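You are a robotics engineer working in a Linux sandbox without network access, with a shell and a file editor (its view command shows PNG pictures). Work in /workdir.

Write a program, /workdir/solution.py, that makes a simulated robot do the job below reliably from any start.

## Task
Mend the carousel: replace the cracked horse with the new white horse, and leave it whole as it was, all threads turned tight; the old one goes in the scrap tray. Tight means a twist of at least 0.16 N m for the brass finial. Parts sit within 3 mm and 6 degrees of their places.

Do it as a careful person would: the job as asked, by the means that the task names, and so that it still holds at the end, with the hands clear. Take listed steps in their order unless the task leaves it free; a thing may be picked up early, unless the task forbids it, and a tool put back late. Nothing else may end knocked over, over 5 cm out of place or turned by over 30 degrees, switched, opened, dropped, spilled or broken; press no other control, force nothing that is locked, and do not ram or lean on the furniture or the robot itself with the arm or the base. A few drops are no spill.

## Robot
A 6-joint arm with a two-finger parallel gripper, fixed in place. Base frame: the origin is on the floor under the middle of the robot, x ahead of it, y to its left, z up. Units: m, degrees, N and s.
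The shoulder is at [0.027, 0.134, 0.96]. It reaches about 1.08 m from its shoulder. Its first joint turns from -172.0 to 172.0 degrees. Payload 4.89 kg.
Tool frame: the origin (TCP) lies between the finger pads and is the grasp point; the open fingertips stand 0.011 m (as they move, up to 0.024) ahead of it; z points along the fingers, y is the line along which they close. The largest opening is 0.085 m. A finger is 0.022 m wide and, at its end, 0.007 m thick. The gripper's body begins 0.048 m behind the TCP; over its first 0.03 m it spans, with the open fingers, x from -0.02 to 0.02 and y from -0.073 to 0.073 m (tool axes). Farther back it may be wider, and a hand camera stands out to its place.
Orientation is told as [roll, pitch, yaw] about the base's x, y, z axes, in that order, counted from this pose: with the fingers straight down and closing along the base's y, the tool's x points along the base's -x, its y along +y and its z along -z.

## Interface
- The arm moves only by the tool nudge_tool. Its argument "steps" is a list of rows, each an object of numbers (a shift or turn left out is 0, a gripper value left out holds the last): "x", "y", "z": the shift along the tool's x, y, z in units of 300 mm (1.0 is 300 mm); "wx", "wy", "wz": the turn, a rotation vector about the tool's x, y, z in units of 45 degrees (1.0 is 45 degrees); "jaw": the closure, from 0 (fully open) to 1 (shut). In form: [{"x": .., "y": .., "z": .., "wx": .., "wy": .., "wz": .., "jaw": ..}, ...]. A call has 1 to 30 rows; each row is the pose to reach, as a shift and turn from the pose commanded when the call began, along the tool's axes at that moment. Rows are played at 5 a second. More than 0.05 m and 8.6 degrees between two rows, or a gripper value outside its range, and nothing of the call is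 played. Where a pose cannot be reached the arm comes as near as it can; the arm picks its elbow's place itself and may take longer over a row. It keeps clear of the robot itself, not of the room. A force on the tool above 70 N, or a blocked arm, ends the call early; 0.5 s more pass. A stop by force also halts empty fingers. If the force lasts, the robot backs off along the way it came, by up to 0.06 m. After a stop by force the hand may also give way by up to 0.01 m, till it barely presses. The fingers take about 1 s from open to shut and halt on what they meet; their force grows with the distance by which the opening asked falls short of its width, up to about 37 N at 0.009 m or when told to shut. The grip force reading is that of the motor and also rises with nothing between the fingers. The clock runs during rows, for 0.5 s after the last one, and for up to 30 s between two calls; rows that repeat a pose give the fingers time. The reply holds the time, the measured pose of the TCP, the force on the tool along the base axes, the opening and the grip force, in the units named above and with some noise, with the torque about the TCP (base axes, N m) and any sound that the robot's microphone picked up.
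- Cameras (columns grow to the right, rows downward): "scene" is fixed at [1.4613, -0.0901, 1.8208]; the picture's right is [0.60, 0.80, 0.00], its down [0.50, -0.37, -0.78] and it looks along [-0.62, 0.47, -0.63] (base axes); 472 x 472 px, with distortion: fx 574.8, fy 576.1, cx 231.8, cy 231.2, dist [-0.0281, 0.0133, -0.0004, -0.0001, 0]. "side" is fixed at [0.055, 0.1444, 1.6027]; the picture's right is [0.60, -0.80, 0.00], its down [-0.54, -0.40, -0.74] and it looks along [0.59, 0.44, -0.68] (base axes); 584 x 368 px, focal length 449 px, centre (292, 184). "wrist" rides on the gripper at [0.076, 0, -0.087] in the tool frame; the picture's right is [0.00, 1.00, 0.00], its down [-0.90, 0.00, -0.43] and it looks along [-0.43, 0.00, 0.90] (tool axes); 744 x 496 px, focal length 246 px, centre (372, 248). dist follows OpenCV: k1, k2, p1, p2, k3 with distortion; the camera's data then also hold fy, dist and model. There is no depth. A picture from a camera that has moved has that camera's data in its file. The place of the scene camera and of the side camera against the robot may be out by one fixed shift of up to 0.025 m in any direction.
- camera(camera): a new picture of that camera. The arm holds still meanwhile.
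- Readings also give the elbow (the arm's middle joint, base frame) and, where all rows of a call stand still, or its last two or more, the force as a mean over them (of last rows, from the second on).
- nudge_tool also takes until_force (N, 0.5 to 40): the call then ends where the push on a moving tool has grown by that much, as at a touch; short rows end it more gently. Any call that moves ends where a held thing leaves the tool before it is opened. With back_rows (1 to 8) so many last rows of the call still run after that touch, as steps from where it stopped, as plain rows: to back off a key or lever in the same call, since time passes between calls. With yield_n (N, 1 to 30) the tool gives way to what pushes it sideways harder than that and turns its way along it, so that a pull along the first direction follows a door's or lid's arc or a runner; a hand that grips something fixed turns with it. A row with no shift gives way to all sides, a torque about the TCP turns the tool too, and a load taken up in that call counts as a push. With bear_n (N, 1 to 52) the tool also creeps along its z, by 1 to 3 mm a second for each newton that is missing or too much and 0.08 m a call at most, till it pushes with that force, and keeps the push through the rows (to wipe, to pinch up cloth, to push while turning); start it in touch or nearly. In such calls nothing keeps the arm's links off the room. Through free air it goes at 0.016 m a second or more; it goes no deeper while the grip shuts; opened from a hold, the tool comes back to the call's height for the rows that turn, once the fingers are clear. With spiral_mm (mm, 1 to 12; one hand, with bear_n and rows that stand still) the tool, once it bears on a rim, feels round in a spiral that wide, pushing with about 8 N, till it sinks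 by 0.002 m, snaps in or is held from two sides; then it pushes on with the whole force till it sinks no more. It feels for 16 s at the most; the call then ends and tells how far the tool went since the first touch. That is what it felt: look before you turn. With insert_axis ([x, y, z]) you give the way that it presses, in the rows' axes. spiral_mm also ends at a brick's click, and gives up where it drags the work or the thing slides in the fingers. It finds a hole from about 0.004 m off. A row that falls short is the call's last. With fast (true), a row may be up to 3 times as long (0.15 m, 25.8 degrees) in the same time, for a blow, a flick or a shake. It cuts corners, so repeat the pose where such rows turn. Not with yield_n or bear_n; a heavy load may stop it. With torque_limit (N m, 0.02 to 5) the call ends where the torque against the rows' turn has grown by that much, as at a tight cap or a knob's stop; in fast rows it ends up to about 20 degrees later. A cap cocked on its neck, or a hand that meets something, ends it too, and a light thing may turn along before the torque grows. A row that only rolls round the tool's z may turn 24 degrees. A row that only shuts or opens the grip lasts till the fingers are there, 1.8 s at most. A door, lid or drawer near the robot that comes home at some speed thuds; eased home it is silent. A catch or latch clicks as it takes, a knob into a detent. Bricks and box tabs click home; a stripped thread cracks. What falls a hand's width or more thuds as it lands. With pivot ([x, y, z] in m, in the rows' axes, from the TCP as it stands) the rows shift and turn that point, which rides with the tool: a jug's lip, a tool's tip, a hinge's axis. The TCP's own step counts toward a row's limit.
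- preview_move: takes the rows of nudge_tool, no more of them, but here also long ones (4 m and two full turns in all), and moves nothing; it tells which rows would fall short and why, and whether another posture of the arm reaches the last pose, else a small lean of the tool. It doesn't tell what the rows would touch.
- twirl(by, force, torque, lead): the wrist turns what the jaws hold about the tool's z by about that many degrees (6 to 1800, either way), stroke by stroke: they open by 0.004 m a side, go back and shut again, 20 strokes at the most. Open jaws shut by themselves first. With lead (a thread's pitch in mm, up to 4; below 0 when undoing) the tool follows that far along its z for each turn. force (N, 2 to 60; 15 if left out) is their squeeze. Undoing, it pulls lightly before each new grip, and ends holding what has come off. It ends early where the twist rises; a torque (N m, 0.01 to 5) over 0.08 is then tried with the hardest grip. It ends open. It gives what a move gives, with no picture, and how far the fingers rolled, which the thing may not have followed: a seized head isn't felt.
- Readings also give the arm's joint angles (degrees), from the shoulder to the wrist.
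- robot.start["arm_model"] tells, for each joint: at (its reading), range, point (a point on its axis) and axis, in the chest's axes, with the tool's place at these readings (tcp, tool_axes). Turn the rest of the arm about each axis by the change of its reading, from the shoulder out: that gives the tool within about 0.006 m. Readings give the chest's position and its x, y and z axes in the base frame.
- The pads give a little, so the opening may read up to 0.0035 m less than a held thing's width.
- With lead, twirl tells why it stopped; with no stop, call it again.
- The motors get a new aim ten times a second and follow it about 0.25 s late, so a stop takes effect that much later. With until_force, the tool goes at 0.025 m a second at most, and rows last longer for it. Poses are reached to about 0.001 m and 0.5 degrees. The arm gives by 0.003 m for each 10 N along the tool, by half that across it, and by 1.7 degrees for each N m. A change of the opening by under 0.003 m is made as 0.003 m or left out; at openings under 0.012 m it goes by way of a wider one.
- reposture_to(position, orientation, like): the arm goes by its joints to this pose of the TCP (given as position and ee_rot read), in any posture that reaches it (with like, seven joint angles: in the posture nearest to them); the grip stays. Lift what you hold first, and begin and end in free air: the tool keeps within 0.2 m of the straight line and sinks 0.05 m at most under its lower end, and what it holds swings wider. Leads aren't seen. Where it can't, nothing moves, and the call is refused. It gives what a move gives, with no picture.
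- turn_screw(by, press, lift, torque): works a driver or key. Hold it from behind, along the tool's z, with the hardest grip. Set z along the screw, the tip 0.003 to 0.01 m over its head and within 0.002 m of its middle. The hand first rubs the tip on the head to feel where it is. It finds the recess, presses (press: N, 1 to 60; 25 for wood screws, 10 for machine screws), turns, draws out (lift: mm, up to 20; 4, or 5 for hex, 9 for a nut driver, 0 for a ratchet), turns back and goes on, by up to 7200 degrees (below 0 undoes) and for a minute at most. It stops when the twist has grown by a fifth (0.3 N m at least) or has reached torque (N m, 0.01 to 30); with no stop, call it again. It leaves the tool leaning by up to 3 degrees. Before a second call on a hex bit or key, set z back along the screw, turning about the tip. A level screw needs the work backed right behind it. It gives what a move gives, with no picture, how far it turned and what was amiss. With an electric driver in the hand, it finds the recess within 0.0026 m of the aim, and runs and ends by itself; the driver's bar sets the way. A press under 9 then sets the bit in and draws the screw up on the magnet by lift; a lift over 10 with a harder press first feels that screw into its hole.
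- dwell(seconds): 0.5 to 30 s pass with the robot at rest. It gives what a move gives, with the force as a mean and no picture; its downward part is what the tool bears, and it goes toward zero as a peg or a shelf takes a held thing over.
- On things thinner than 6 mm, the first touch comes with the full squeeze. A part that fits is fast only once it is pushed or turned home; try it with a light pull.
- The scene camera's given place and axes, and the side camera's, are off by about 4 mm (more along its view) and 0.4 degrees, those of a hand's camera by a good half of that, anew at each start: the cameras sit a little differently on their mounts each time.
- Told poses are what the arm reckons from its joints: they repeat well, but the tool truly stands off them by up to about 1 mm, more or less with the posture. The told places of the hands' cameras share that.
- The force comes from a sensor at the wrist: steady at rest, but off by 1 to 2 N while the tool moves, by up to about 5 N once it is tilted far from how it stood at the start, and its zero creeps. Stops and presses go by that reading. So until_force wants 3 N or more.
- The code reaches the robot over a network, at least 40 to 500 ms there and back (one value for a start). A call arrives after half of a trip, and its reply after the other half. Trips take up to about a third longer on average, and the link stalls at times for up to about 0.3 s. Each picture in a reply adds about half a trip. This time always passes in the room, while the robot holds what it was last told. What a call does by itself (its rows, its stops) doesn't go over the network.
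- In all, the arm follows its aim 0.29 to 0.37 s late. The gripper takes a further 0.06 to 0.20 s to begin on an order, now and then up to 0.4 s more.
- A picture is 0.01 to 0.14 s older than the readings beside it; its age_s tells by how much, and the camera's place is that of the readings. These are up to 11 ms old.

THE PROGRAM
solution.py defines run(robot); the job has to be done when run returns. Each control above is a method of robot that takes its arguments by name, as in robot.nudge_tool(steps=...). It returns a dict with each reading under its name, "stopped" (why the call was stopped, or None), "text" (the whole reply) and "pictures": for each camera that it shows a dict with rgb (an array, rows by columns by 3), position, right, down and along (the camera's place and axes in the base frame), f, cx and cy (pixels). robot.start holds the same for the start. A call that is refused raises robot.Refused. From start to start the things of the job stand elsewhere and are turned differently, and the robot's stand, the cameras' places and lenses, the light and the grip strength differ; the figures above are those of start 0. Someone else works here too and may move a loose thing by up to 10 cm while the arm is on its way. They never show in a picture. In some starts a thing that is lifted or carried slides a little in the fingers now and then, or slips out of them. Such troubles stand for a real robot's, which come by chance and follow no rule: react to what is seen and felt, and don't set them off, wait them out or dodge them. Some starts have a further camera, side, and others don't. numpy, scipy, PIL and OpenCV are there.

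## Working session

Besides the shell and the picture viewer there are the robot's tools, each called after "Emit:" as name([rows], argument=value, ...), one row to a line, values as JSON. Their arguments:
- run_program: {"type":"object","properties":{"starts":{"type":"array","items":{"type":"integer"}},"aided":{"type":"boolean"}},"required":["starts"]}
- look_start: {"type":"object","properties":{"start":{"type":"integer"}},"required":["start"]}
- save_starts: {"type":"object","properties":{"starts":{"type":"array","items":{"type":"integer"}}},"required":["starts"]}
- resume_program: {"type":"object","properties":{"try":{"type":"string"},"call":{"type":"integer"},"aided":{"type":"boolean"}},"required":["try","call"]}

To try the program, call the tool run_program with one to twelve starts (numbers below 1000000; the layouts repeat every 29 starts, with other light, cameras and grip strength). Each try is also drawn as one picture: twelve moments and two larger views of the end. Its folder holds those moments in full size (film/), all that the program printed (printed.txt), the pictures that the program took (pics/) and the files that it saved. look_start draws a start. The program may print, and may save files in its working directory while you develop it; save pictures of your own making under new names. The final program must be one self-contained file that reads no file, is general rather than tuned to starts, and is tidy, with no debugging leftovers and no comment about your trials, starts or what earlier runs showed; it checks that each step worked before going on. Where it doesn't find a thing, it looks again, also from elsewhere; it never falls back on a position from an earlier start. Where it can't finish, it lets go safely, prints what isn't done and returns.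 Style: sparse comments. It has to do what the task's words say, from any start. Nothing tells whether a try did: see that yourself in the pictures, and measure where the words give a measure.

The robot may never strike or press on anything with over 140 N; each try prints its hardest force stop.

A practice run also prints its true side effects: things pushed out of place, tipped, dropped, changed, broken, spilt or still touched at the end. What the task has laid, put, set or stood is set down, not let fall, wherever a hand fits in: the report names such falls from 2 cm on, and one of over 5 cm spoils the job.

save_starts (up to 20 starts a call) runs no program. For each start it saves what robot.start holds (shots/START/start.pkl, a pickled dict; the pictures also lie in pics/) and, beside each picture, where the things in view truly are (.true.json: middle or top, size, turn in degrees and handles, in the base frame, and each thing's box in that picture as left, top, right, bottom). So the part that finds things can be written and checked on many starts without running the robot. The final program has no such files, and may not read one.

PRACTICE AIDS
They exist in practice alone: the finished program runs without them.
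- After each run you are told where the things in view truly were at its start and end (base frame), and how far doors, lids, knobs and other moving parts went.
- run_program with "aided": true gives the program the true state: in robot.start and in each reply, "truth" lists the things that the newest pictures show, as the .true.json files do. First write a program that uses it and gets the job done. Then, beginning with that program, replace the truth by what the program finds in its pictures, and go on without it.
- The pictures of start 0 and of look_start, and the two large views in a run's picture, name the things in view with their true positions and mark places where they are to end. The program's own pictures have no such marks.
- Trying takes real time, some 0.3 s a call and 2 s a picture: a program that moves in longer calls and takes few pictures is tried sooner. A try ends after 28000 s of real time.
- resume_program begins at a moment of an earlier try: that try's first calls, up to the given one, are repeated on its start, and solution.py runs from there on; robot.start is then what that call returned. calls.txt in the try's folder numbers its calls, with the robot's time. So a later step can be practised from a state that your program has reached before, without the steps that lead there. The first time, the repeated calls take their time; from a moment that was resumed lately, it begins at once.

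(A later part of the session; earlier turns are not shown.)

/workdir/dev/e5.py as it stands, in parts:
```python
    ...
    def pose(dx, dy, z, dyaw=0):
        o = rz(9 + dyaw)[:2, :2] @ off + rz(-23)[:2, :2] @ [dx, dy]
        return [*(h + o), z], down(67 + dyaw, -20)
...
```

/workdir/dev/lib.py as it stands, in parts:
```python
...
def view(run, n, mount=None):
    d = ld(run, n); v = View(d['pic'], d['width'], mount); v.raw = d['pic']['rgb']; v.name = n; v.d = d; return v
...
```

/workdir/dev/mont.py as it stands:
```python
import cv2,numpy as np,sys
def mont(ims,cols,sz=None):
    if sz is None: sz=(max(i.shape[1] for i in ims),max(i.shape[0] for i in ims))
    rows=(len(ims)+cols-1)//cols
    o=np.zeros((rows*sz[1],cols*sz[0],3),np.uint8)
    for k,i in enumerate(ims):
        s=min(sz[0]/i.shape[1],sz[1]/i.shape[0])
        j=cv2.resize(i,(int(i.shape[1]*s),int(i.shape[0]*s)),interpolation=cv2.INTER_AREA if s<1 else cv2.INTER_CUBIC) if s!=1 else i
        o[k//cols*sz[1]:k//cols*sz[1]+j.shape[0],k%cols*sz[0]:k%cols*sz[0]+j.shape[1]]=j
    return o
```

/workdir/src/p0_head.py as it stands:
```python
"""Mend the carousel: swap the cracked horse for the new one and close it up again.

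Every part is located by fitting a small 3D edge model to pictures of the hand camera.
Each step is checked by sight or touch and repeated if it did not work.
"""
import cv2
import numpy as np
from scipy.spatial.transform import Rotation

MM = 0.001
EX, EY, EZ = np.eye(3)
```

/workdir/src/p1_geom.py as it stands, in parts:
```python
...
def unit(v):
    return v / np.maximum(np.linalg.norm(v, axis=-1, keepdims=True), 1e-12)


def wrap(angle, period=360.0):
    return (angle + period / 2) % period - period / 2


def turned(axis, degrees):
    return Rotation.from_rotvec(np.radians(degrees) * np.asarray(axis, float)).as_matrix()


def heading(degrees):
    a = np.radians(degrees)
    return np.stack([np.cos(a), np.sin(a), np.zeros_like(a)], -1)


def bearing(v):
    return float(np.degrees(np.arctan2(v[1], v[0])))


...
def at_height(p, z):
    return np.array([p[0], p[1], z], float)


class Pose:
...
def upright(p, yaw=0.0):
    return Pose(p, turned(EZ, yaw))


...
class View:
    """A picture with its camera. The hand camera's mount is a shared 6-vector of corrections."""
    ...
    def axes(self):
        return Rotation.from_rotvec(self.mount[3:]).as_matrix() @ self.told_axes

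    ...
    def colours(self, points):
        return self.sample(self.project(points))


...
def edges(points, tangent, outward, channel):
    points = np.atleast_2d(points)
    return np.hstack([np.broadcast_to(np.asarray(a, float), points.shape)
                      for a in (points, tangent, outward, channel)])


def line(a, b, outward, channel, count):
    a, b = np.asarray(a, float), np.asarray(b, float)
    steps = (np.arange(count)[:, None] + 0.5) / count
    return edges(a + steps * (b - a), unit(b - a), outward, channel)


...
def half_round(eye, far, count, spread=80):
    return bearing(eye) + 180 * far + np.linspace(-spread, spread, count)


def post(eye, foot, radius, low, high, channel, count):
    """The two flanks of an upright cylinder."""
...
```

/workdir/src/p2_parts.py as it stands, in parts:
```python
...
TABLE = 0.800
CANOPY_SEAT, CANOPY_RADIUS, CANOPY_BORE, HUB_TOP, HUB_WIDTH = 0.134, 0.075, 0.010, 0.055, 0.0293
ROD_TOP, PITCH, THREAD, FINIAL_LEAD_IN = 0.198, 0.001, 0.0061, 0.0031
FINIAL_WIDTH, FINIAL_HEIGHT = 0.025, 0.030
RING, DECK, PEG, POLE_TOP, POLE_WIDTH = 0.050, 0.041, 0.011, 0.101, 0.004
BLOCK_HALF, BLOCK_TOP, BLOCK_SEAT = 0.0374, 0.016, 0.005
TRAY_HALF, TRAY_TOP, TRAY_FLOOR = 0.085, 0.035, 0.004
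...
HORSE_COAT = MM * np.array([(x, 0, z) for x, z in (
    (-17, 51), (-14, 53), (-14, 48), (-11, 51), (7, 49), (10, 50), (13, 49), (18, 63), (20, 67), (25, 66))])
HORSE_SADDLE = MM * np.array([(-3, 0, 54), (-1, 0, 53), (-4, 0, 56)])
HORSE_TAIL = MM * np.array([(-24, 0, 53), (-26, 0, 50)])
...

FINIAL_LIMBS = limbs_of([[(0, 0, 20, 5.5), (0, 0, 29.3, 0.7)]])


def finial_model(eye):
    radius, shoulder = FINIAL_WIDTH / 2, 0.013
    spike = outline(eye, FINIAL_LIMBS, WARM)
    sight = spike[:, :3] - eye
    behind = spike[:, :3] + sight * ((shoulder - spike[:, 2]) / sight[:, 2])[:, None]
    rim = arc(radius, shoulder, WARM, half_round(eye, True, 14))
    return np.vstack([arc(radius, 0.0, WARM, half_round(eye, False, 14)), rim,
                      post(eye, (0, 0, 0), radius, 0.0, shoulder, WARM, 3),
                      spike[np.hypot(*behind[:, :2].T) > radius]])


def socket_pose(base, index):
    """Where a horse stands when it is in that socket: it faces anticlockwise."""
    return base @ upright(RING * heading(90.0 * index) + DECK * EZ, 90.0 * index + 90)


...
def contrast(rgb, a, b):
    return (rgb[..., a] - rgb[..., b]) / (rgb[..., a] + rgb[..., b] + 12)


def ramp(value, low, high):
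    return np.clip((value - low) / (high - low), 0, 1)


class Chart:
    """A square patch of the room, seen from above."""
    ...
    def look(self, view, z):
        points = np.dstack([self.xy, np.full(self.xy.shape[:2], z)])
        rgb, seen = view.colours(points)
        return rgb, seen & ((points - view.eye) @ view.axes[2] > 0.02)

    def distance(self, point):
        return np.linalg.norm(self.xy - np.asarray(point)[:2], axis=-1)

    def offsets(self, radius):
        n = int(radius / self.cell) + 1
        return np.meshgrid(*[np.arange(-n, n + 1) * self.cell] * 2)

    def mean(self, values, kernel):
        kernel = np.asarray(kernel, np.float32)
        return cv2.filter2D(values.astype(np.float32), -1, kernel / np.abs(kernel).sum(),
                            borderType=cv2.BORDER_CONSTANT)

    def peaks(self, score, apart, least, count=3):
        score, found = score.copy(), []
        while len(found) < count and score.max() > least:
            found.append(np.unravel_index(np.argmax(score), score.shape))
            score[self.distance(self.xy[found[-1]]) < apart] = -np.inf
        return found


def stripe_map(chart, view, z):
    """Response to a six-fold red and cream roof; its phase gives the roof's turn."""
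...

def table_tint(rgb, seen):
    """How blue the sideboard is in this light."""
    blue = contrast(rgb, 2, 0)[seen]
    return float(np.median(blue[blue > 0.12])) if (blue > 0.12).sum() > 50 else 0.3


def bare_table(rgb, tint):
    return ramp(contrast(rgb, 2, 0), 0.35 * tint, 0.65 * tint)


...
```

View /workdir/dev/m1.png

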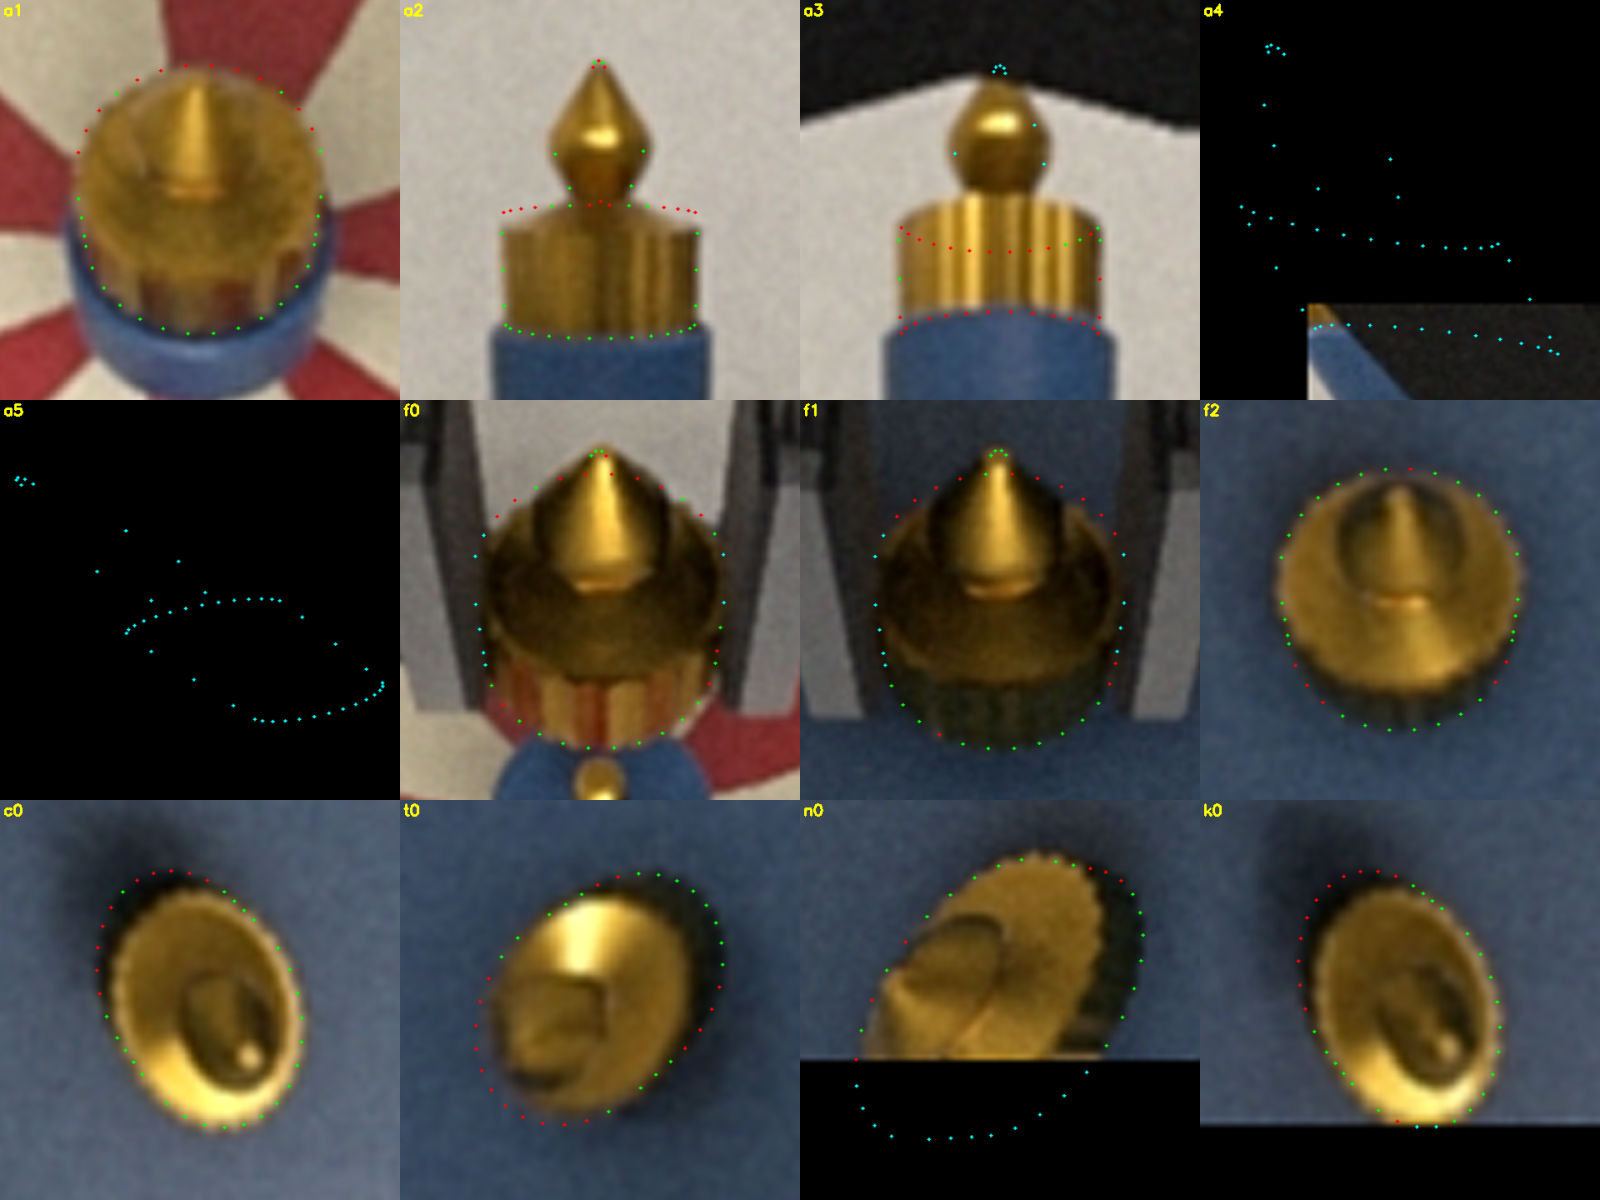

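```bash
cd /workdir; python3 - <<'E'
s=open('src/p2_parts.py').read()
a=s.index('FINIAL_LIMBS =');b=s.index('def socket_pose')
s=s[:a]+'''def finial_model(eye):
    radius, tip = FINIAL_WIDTH / 2, FINIAL_HEIGHT * EZ
    side = unit(np.cross(EZ, eye))
    spike = np.vstack([line(0.022 * EZ + 0.0062 * out, tip + 0.0005 * out, out + 0.6 * EZ, WARM, 4)
                       for out in (side, -side)] + [edges(tip, side, EZ, WARM)] * 3)
    sight = spike[:, :3] - eye
    behind = spike[:, :3] + sight * ((FINIAL_GRIP - spike[:, 2]) / sight[:, 2])[:, None]
    return np.vstack([arc(radius, 0.0, WARM, half_round(eye, False, 14)),
                      arc(radius, FINIAL_GRIP, WARM, half_round(eye, True, 14)),
                      post(eye, (0, 0, 0), radius, 0.0, FINIAL_GRIP, WARM, 3),
                      spike[np.hypot(*behind[:, :2].T) > radius]])


'''+s[b:]
s=s.replace("FINIAL_WIDTH, FINIAL_HEIGHT = 0.025, 0.030","FINIAL_WIDTH, FINIAL_GRIP, FINIAL_HEIGHT = 0.025, 0.011, 0.030")
a=s.index('def table_tint')
s=s[:a]+'''def bare_table(rgb, seen):
    """How much each cell looks like the blue sideboard top, in the present light."""
    blue = contrast(rgb, 2, 0)
    sample = blue[seen & (blue > 0.12)]
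    tint = np.median(sample) if len(sample) > 50 else 0.3
    return np.where(seen, ramp(blue, 0.35 * tint, 0.65 * tint), 0.4)


def wood(rgb):
    return ramp(contrast(rgb, 0, 2), 0.12, 0.22) * ramp(contrast(rgb, 0, 1), 0.34, 0.28)


def brass(rgb):
    return ramp(contrast(rgb, 1, 2), 0.2, 0.35)


def cream(rgb):
    return ramp(contrast(rgb, 0, 2), -0.06, 0.0) * ramp(contrast(rgb, 0, 1), 0.16, 0.1) * ramp(rgb[..., 1], 70, 100)


def grey(rgb):
    tone = contrast(rgb, 2, 0)
    return ramp(tone, 0.17, 0.1) * ramp(tone, -0.25, -0.17) * ramp(rgb[..., 1], 150, 115)


def shape_guesses(chart, view, z, stuff, inner, outer, square=False):
    """Poses on the table of rings or squares made of that stuff, with bare table round them."""
    rgb, seen = chart.look(view, TABLE + z)
    inside, around = np.where(seen, stuff(rgb), 0.2), bare_table(rgb, seen)
    dx, dy = chart.offsets(1.42 * (outer + 0.016))
    yaws, scores = np.arange(-45, 45, 7.5) if square else np.zeros(1), []
    for c, s, _ in heading(yaws):
        size = np.maximum(abs(c * dx + s * dy), abs(c * dy - s * dx)) if square else np.hypot(dx, dy)
        scores.append(chart.mean(inside, (size >= inner) & (size < outer)) *
                      (0.2 + 0.8 * chart.mean(around, (size > outer) & (size < outer + 0.016))))
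    scores = np.array(scores)
    return [upright(at_height(chart.xy[cell], TABLE), yaws[scores[:, cell[0], cell[1]].argmax()])
            for cell in chart.peaks(scores.max(0), outer, 0.25)]


def canopy_guesses(chart, view):
    found = []
    for z in (TABLE + CANOPY_SEAT, TABLE):
        stripes = stripe_map(chart, view, z)
        found += [(abs(stripes[cell]), at_height(chart.xy[cell], z), np.angle(stripes[cell], deg=True) / 6 - 15)
                  for cell in chart.peaks(np.abs(stripes), 0.05, 0.12, 2)]
    return [upright(p, yaw) for _, p, yaw in sorted(found, key=lambda row: -row[0])]


def base_guesses(chart, view):
    yaws = np.arange(-45, 45, 2.0)
    sockets = RING * heading(yaws[:, None] + 90.0 * np.arange(4))[:, :, None] \\
        + np.linspace(DECK, DECK + PEG, 3)[:, None] * EZ
    return [upright(ring.p, yaws[brass(view.colours(ring(sockets))[0]).mean((1, 2)).argmax()])
            for ring in shape_guesses(chart, view, 0.039, cream, 0.06, CANOPY_RADIUS)]


def finial_guesses(chart, view):
    return shape_guesses(chart, view, FINIAL_GRIP, brass, 0, FINIAL_WIDTH / 2)


def block_guesses(chart, view):
    return shape_guesses(chart, view, BLOCK_TOP, wood, 0.015, BLOCK_HALF, square=True)


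def tray_guesses(chart, view):
    return shape_guesses(chart, view, TRAY_TOP, grey, 0.04, TRAY_HALF, square=True)


def horse_likeness(view, pose):
    """How well coat, saddle and tail show where a horse in that pose would have them."""
    coat, saddle, tail = (view.colours(pose(p))[0] for p in (HORSE_COAT, HORSE_SADDLE, HORSE_TAIL))
    pale = ramp(np.abs(contrast(coat, 0, 2)), 0.36, 0.26) * ramp(coat[..., 1], 60, 100)
    return pale.mean(-1) * (1 + ramp(contrast(saddle, 0, 1), 0.1, 0.3).mean(-1)
                            + ramp(contrast(tail, 0, 2), 0.15, 0.35).mean(-1)) / 3


class Part:
    """A thing with its last known pose; it looks the same after each turn by period degrees."""

    def __init__(self, name, model, guesses=None, period=360.0, least=0.5):
        self.name, self.model, self.guesses, self.period, self.least = name, model, guesses, period, least
        self.pose = None

    def match(self, view, guess, lean=0.0):
        found = fit(self.model, [view], guess, (0.005, 0.005, 0.0007, lean, 8))
        return found if found.support >= self.least else None

    def spot(self, view, centre=None):
        """Looks for the part at its last place, then all round. Tells whether it was found."""
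        found = self.pose and self.match(view, self.pose)
        if not found or found.support < 0.7:
            chart = Chart(self.pose.p, 0.24, 0.002) if centre is None else Chart(centre, 0.5, 0.003)
            matches = [found] + [self.match(view, guess) for guess in self.guesses(chart, view)]
            found = max(filter(None, matches), key=lambda pose: pose.support, default=None)
        if found and self.pose:
            turn = found.yaw - self.pose.yaw
            found.R = found.R @ turned(EZ, wrap(turn, self.period) - turn)
        self.pose = found or self.pose
        return bool(found)
'''
open('src/p2_parts.py','w').write(s)
E
cat > dev/t7.py <<'E'
from dev.lib import *
import time
m=np.load('dev/mount0.npy')
names=[(os.path.basename(os.path.dirname(f)),os.path.basename(f)[:-4]) for f in sorted(glob.glob('runs/00[3678]_start0/*.pkl'))]
for r,n in names:
    v=view(r,n,m); out=[]
    for p in (Part('canopy',canopy_model,canopy_guesses,60),Part('base',base_model,base_guesses,90),Part('finial',finial_model,finial_guesses),Part('block',block_model,block_guesses,90),Part('tray',tray_model,tray_guesses,90)):
        t=time.time()
        if p.spot(v,(0.57,0.68)): out.append('%s %s %.0f s%.2f'%(p.name,np.round(p.pose.p*1000,1),p.pose.yaw,p.pose.support))
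    print(n,' | '.join(out))
E
time python3 -m dev.t7
```

```text
a0 canopy [572.7 684.8 934.1] 7 s0.91 | block [723.3 508.7 800.1] -32 s0.79 | tray [355.9 564.3 799.9] -0 s0.71
a1 canopy [572.6 685.3 934. ] 7 s0.89 | block [721.9 510.  800. ] -32 s1.00
a2 canopy [572.3 685.3 933.8] 7 s0.61 | base [572.2 684.9 799.9] -23 s0.56
a3 
a4 base [572.6 684.6 800. ] -23 s0.74 | block [721.1 509.6 800.1] -32 s0.87
a5 base [573.2 684.6 800. ] -24 s0.65 | block [721.3 509.5 800.3] -32 s0.98
b0 canopy [361.  749.2 800.4] -37 s0.95 | finial [549.5 497.2 800. ] 0 s0.77 | block [721.6 509.6 800.2] -32 s0.94
b1 canopy [361.  748.4 800.3] -37 s0.95 | finial [549.5 499.4 800. ] -0 s0.76 | block [721.  509.4 800.1] -32 s0.96
b2 canopy [360.  749.3 800.5] -37 s0.89 | base [572.4 684.8 800.1] -23 s0.88
c0 canopy [573.2 684.8 934.1] 7 s0.95 | finial [549.7 498.9 800. ] -0 s0.71 | block [721.4 509.5 800.2] -32 s0.98
c1 canopy [573.3 684.9 933.9] 7 s0.90 | finial [549.9 499.3 800. ] -0 s0.70 | block [721.2 509.7 800.2] -32 s0.92
c2 finial [549.7 499.1 800. ] -0 s0.74 | block [721.3 509.5 800.1] -32 s0.94
c3 finial [555.8 498.2 800. ] 0 s0.59 | block [713.7 513.9 800.1] -31 s0.50 | tray [355.4 564.7 800. ] -0 s0.52
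c4 base [540.2 704.  800. ] -23 s0.74 | finial [513.9 515.9 800.1] -0 s0.84 | block [693.  522.7 800.3] -31 s0.94
c5 finial [544.8 509.5 800.1] -0 s0.93
c6 canopy [360.4 749.6 800.1] -37 s0.96 | base [572.5 685.2 799.7] -23 s0.62 | tray [354.3 565.3 800. ] -0 s0.68
f0 canopy [573.1 684.8 934.1] 7 s0.85 | block [721.4 509.3 800.2] -32 s0.94
f1 
f2 finial [549.5 500.4 800.1] -0 s0.82
h0 canopy [360.4 748.5 800.5] -35 s0.84 | base [572.7 684.8 800. ] -23 s0.82
h1 canopy [360.5 748.5 800.4] -35 s0.88 | base [572.8 684.8 800. ] -23 s0.82
h2 canopy [360.4 748.8 800.4] -35 s0.89 | base [572.6 684.9 800. ] -23 s0.80
h3 canopy [360.5 748.7 800.4] -35 s0.87 | base [572.7 684.8 799.9] -23 s0.76
h4 canopy [360.5 748.8 800.5] -35 s0.85 | base [572.7 685.  800.1] -23 s0.82
h5 canopy [360.4 748.6 800.4] -35 s0.89 | base [572.7 684.8 799.9] -23 s0.76 | finial [549.3 500.2 800. ] -0 s0.83 | block [720.8 509.6 799.8] -32 s0.87
n0 base [573.1 684.9 800. ] -23 s0.82 | finial [548.9 500.6 800.1] 0 s0.82 | block [721.  509.5 800.2] -32 s0.92
n1 base [573.3 684.7 800.3] -23 s0.77 | finial [548.9 500.9 800.1] -0 s0.80
n2 base [573.4 684.1 800.1] -23 s0.75 | block [719.9 507.6 800.1] -32 s0.52
n3 base [573.6 684.3 800. ] -23 s0.74 | block [721.4 509.6 800. ] -32 s0.79
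n4 base [573.2 684.5 800.1] -23 s0.78 | finial [549.4 500.8 800.1] 1 s0.67 | block [721.3 509.5 800. ] -32 s0.96
n5 base [573.1 684.3 799.9] -23 s0.83 | finial [549.2 500.4 800.2] 0 s0.87
s0 canopy [360.3 749.1 800.3] -35 s0.82 | base [572.7 684.9 800. ] -23 s0.85
s1 canopy [360.4 748.1 800.3] -35 s0.67
s2 canopy [360.9 748.5 800.4] -35 s0.93 | finial [549.7 499.9 800. ] 0 s0.74 | block [721.3 509.8 800. ] -32 s0.92
t0 canopy [360.3 749.1 800.4] -35 s0.94 | finial [549.8 500.1 800. ] -1 s0.76 | tray [355.2 565.1 799.8] 0 s0.75
t1 canopy [360.1 748.7 800.7] -35 s0.85 | finial [549.2 500.  799.9] 0 s0.88 | tray [354.5 565.3 799.3] -0 s0.81
t2 canopy [359.9 749.1 800.6] -35 s0.94 | finial [549.2 500.3 800. ] 2 s0.78 | tray [354.4 565.4 799.8] -0 s0.78
i0 canopy [360.9 748.7 800.4] -35 s0.86
i1 canopy [360.6 748.5 800.5] -35 s0.84
i2 canopy [360.5 748.7 800.3] -35 s0.91 | block [721.  509.4 799.9] -32 s1.00
k0 finial [549.7 499.3 800. ] -0 s0.69 | block [721.2 509.3 800.1] -32 s1.00
k1 finial [549.9 499.  800. ] -0 s0.74 | block [721.7 509.4 800.2] -32 s1.00
real	0m27.592s
user	0m26.509s
sys	0m0.508s
```

```bash
cd /workdir; cat > src/p3_arm.py <<'E'


# ---------------------------------------------------------------- the arm

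SHOULDER = np.array([0.06, 0.0, 0.96])
ARM_SPAN, ARM_SIDE, WRIST_STEP, HAND_LENGTH = 0.811, 0.134, 0.100, 0.242
ROLL_LIMIT, FULL_OPENING = 168.0, 0.085
DOWN = np.diag([-1.0, 1.0, -1.0])


class Trouble(Exception):
    """A step did not work out."""


def hand(p, yaw, tilt=0.0):
    """A tool pose: the camera looks towards yaw, and the fingers point that way by tilt."""
    return Pose(p, turned(EZ, yaw) @ turned(EY, -tilt) @ DOWN)


def raised(pose, by):
    return Pose(pose.p + by * EZ, pose.R)


def backed(tool, by):
    return Pose(tool.p - by * tool.R[:, 2], tool.R)


def outward(point):
    return bearing(point - SHOULDER)


def joints(tool):
    """The reach to spare, and the angles of the first and the last joint."""
    wrist = tool.p - HAND_LENGTH * tool.R[:, 2] - SHOULDER
    first = bearing(wrist) - np.degrees(np.arcsin(ARM_SIDE / max(gap(wrist, (0, 0)), ARM_SIDE)))
    across = heading(first + 90)
    out = unit(np.cross(tool.R[:, 2], across))
    reach = ARM_SPAN - np.linalg.norm(wrist - ARM_SIDE * across - WRIST_STEP * out)
    return reach, first, bearing((-out @ tool.R[:, 0], out @ tool.R[:, 1]))


def spare(tool):
    reach, _, last = joints(tool)
    return min(reach, (ROLL_LIMIT - abs(last)) * MM)


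def eased(tool):
    """The same pose, leaning outward as far as it takes to reach it."""
    axis = np.cross(heading(outward(tool.p)), EZ)
    for lean in range(0, 46, 3):
        pose = Pose(tool.p, turned(axis, lean) @ tool.R)
        if joints(pose)[0] > 0.004:
            break
    return pose


def to_state(tool):
    """Place, swing away from the vertical, and the yaw that the last joint can get to."""
    swing = unit(np.cross(tool.R[:, 2], EZ)) * np.degrees(np.arccos(np.clip(-tool.R[2, 2], -1, 1)))
    yaw = Pose(tool.p, turned(swing, -1) @ tool.R @ DOWN).yaw
    _, first, last = joints(tool)
    return np.r_[tool.p, swing[:2], first - last + wrap(yaw - first + last)]


def from_state(state):
    return Pose(state[:3], turned(np.r_[state[3:5], 0], 1) @ turned(EZ, state[5]) @ DOWN)


class Arm:
    def __init__(self, robot):
        self.robot, self.mount = robot, np.zeros(6)
        self.note(robot.start)

    def note(self, reply):
        self.reply, self.width = reply, reply['width']
        self.tool = Pose(reply['position'],
                         Rotation.from_euler('xyz', reply['ee_rot'], degrees=True).as_matrix() @ DOWN)

    def play(self, moves, opening=None, **options):
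        """Plays rows of shift (m) and turn (degrees) in the tool's axes. Tells if it was stopped."""
        jaw = {} if opening is None else {'jaw': 1 - opening / FULL_OPENING}
        scale = np.repeat([0.3, 45.0], 3)
        rows = [dict(zip(('x', 'y', 'z', 'wx', 'wy', 'wz'), (move / scale).tolist()), **jaw) for move in moves]
        self.note(self.robot.nudge_tool(steps=rows, **options))
        return bool(self.reply['stopped'])

    def step_to(self, pose):
        local = self.tool.inv() @ pose
        return np.r_[local.p, Rotation.from_matrix(local.R).as_rotvec(degrees=True)]

    def follow(self, poses, pace, opening=None, **options):
        states, way = [to_state(pose) for pose in (self.tool, *poses)], []
        for a, b in zip(states, states[1:]):
            count = int(max(np.linalg.norm((b - a)[:3]) / pace, np.linalg.norm((b - a)[3:]) / 7.5)) + 1
            way += [a + (b - a) * (k + 1) / count for k in range(count)]
        start = states[0]
        while way:
            part = list(takewhile(lambda state: np.linalg.norm((state - start)[3:]) < 160, way[:29]))
            way, start = way[len(part):], part[-1]
            if self.play([self.step_to(from_state(state)) for state in part + [start]], opening, **options):
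                return True
        return False

    def go(self, *poses, pace=0.04, opening=None):
        if min(map(spare, poses)) < -0.004:
            raise Trouble('a pose is out of reach')
        if self.follow(poses, pace, opening):
            raise Trouble(f"the move was stopped: {self.reply['stopped']}")
        if np.linalg.norm(self.tool.p - poses[-1].p) > 0.0015:
            self.feel()
        if np.linalg.norm(self.tool.p - poses[-1].p) > 0.008:
            raise Trouble('the arm fell short')

    def settle(self, pose):
        for _ in range(3):
            miss = self.step_to(pose)
            if np.linalg.norm(miss[:3]) < 0.00025 and np.linalg.norm(miss[3:]) < 0.35:
                return
            self.go(pose, pace=0.015)

    def touch(self, pose, force=3.0, pace=0.002):
        """Moves slowly towards the pose. Tells whether something was met on the way."""
        return self.follow([pose], pace, until_force=force)

    def roll(self, degrees, advance=0.0, step=24.0, **options):
        """Turns about the tool's z; clockwise from above is positive. Tells if it was stopped."""
        count = int(abs(degrees) / step) + 1
        shares = np.minimum(np.arange(1, count + 2) / count, 1)
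        return self.play(shares[:, None] * (0, 0, advance, 0, 0, degrees), **options)

    def jaws(self, opening):
        self.play([np.zeros(6)], opening)

    def feel(self):
        """The mean force and the twist about the vertical, with the arm at rest."""
        self.note(self.robot.dwell(seconds=0.5))
        return np.array(self.reply.get('mean force', self.reply['force'])), self.reply['torque'][2]

    def look(self):
        for _ in range(3):
            before = self.tool
            self.note(self.robot.camera(camera='wrist'))
            if np.linalg.norm(self.tool.p - before.p) < 0.0004:
                break
            self.feel()
        return View(self.reply['pictures']['wrist'], self.width, self.mount)
E
cat > src/p4_room.py <<'E'


# ---------------------------------------------------------------- the sideboard

HAND_BALLS = MM * np.array([
    (0, 0, 8, 18), (0, 25, -20, 22), (0, -25, -20, 22), (0, 35, -55, 25), (0, -35, -55, 25),
    (0, 0, -95, 42), (76, 0, -97, 36), (0, 0, -160, 45), (0, 0, -240, 60)])
TALL = 0.27


class Room:
    """What the pictures, taken from above the sideboard, show of its bare top."""

    def __init__(self, views, centre):
        self.chart = chart = Chart(centre, 0.55, 0.005)
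        bare = np.any([bare_table(*chart.look(view, TABLE)) > 0.5 for view in views], 0).astype(np.uint8)
        bare = cv2.medianBlur(bare, 3)
        _, labels, stats, _ = cv2.connectedComponentsWithStats(cv2.dilate(bare, np.ones((7, 7))))
        if len(stats) < 2:
            raise Trouble('the sideboard is not seen')
        self.bare = bare * (labels == 1 + stats[1:, cv2.CC_STAT_AREA].argmax())
        points = chart.xy[self.bare > 0]
        _, size, angle = cv2.minAreaRect(points.astype(np.float32))
        away = outward(at_height(centre, 0))
        self.facing = away + wrap(angle + 90 * (size[0] > size[1]) - away, 180)
        depth = chart.xy @ heading(self.facing)[:2]
        self.on_top = depth > depth[self.bare > 0].min() + 0.015
        self.wall = depth > depth[self.bare > 0].max()
        self.unknown = self.on_top & (self.bare == 0)

    def explain(self, point, radius):
        """What hides the top round this point is a known thing."""
        self.unknown &= self.chart.distance(point) > radius

    def free(self, things):
        """For each cell, the radius of bare top round it."""
        room = cv2.distanceTransform(self.bare, cv2.DIST_L2, 5) * self.chart.cell
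        return np.minimum.reduce([room] + [self.chart.distance(p) - radius for p, radius, _ in things])

    def obstacles(self, things):
        heights = np.where(self.wall, 2.0, np.where(self.unknown, TALL, 0.0))
        for point, radius, height in things:
            heights = np.maximum(heights, height * (self.chart.distance(point) < radius))
        tops = np.dstack([self.chart.xy, TABLE + heights])[::2, ::2]
        return tops[(tops[..., 2] > TABLE) & ~cv2.erode(np.uint8(self.wall), np.ones((13, 13)))[::2, ::2].astype(bool)]


def clearance(tool, obstacles):
    apart = tool(HAND_BALLS[:, :3])[:, None] - obstacles[np.linalg.norm(obstacles[:, :2] - tool.p[:2], axis=1) < 0.25]
    apart[..., 2] = np.maximum(apart[..., 2], 0)
    return (np.linalg.norm(apart, axis=2) - HAND_BALLS[:, 3:]).min(initial=1.0)
E
sed -i 's/^import cv2$/from itertools import takewhile\n\nimport cv2/' src/p0_head.py
python3 - <<'E'
import pickle,numpy as np,cv2,sys
sys.path.insert(0,'/workdir/dev')
from mont import mont
ims=[pickle.load(open(f'/workdir/shots/{i}/start.pkl','rb'))['pictures']['side']['rgb'][...,::-1] for i in range(29)]
cv2.imwrite('/workdir/dev/m1.png',mont(ims,5,(380,240)))
E
```

```text
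(no output)
```

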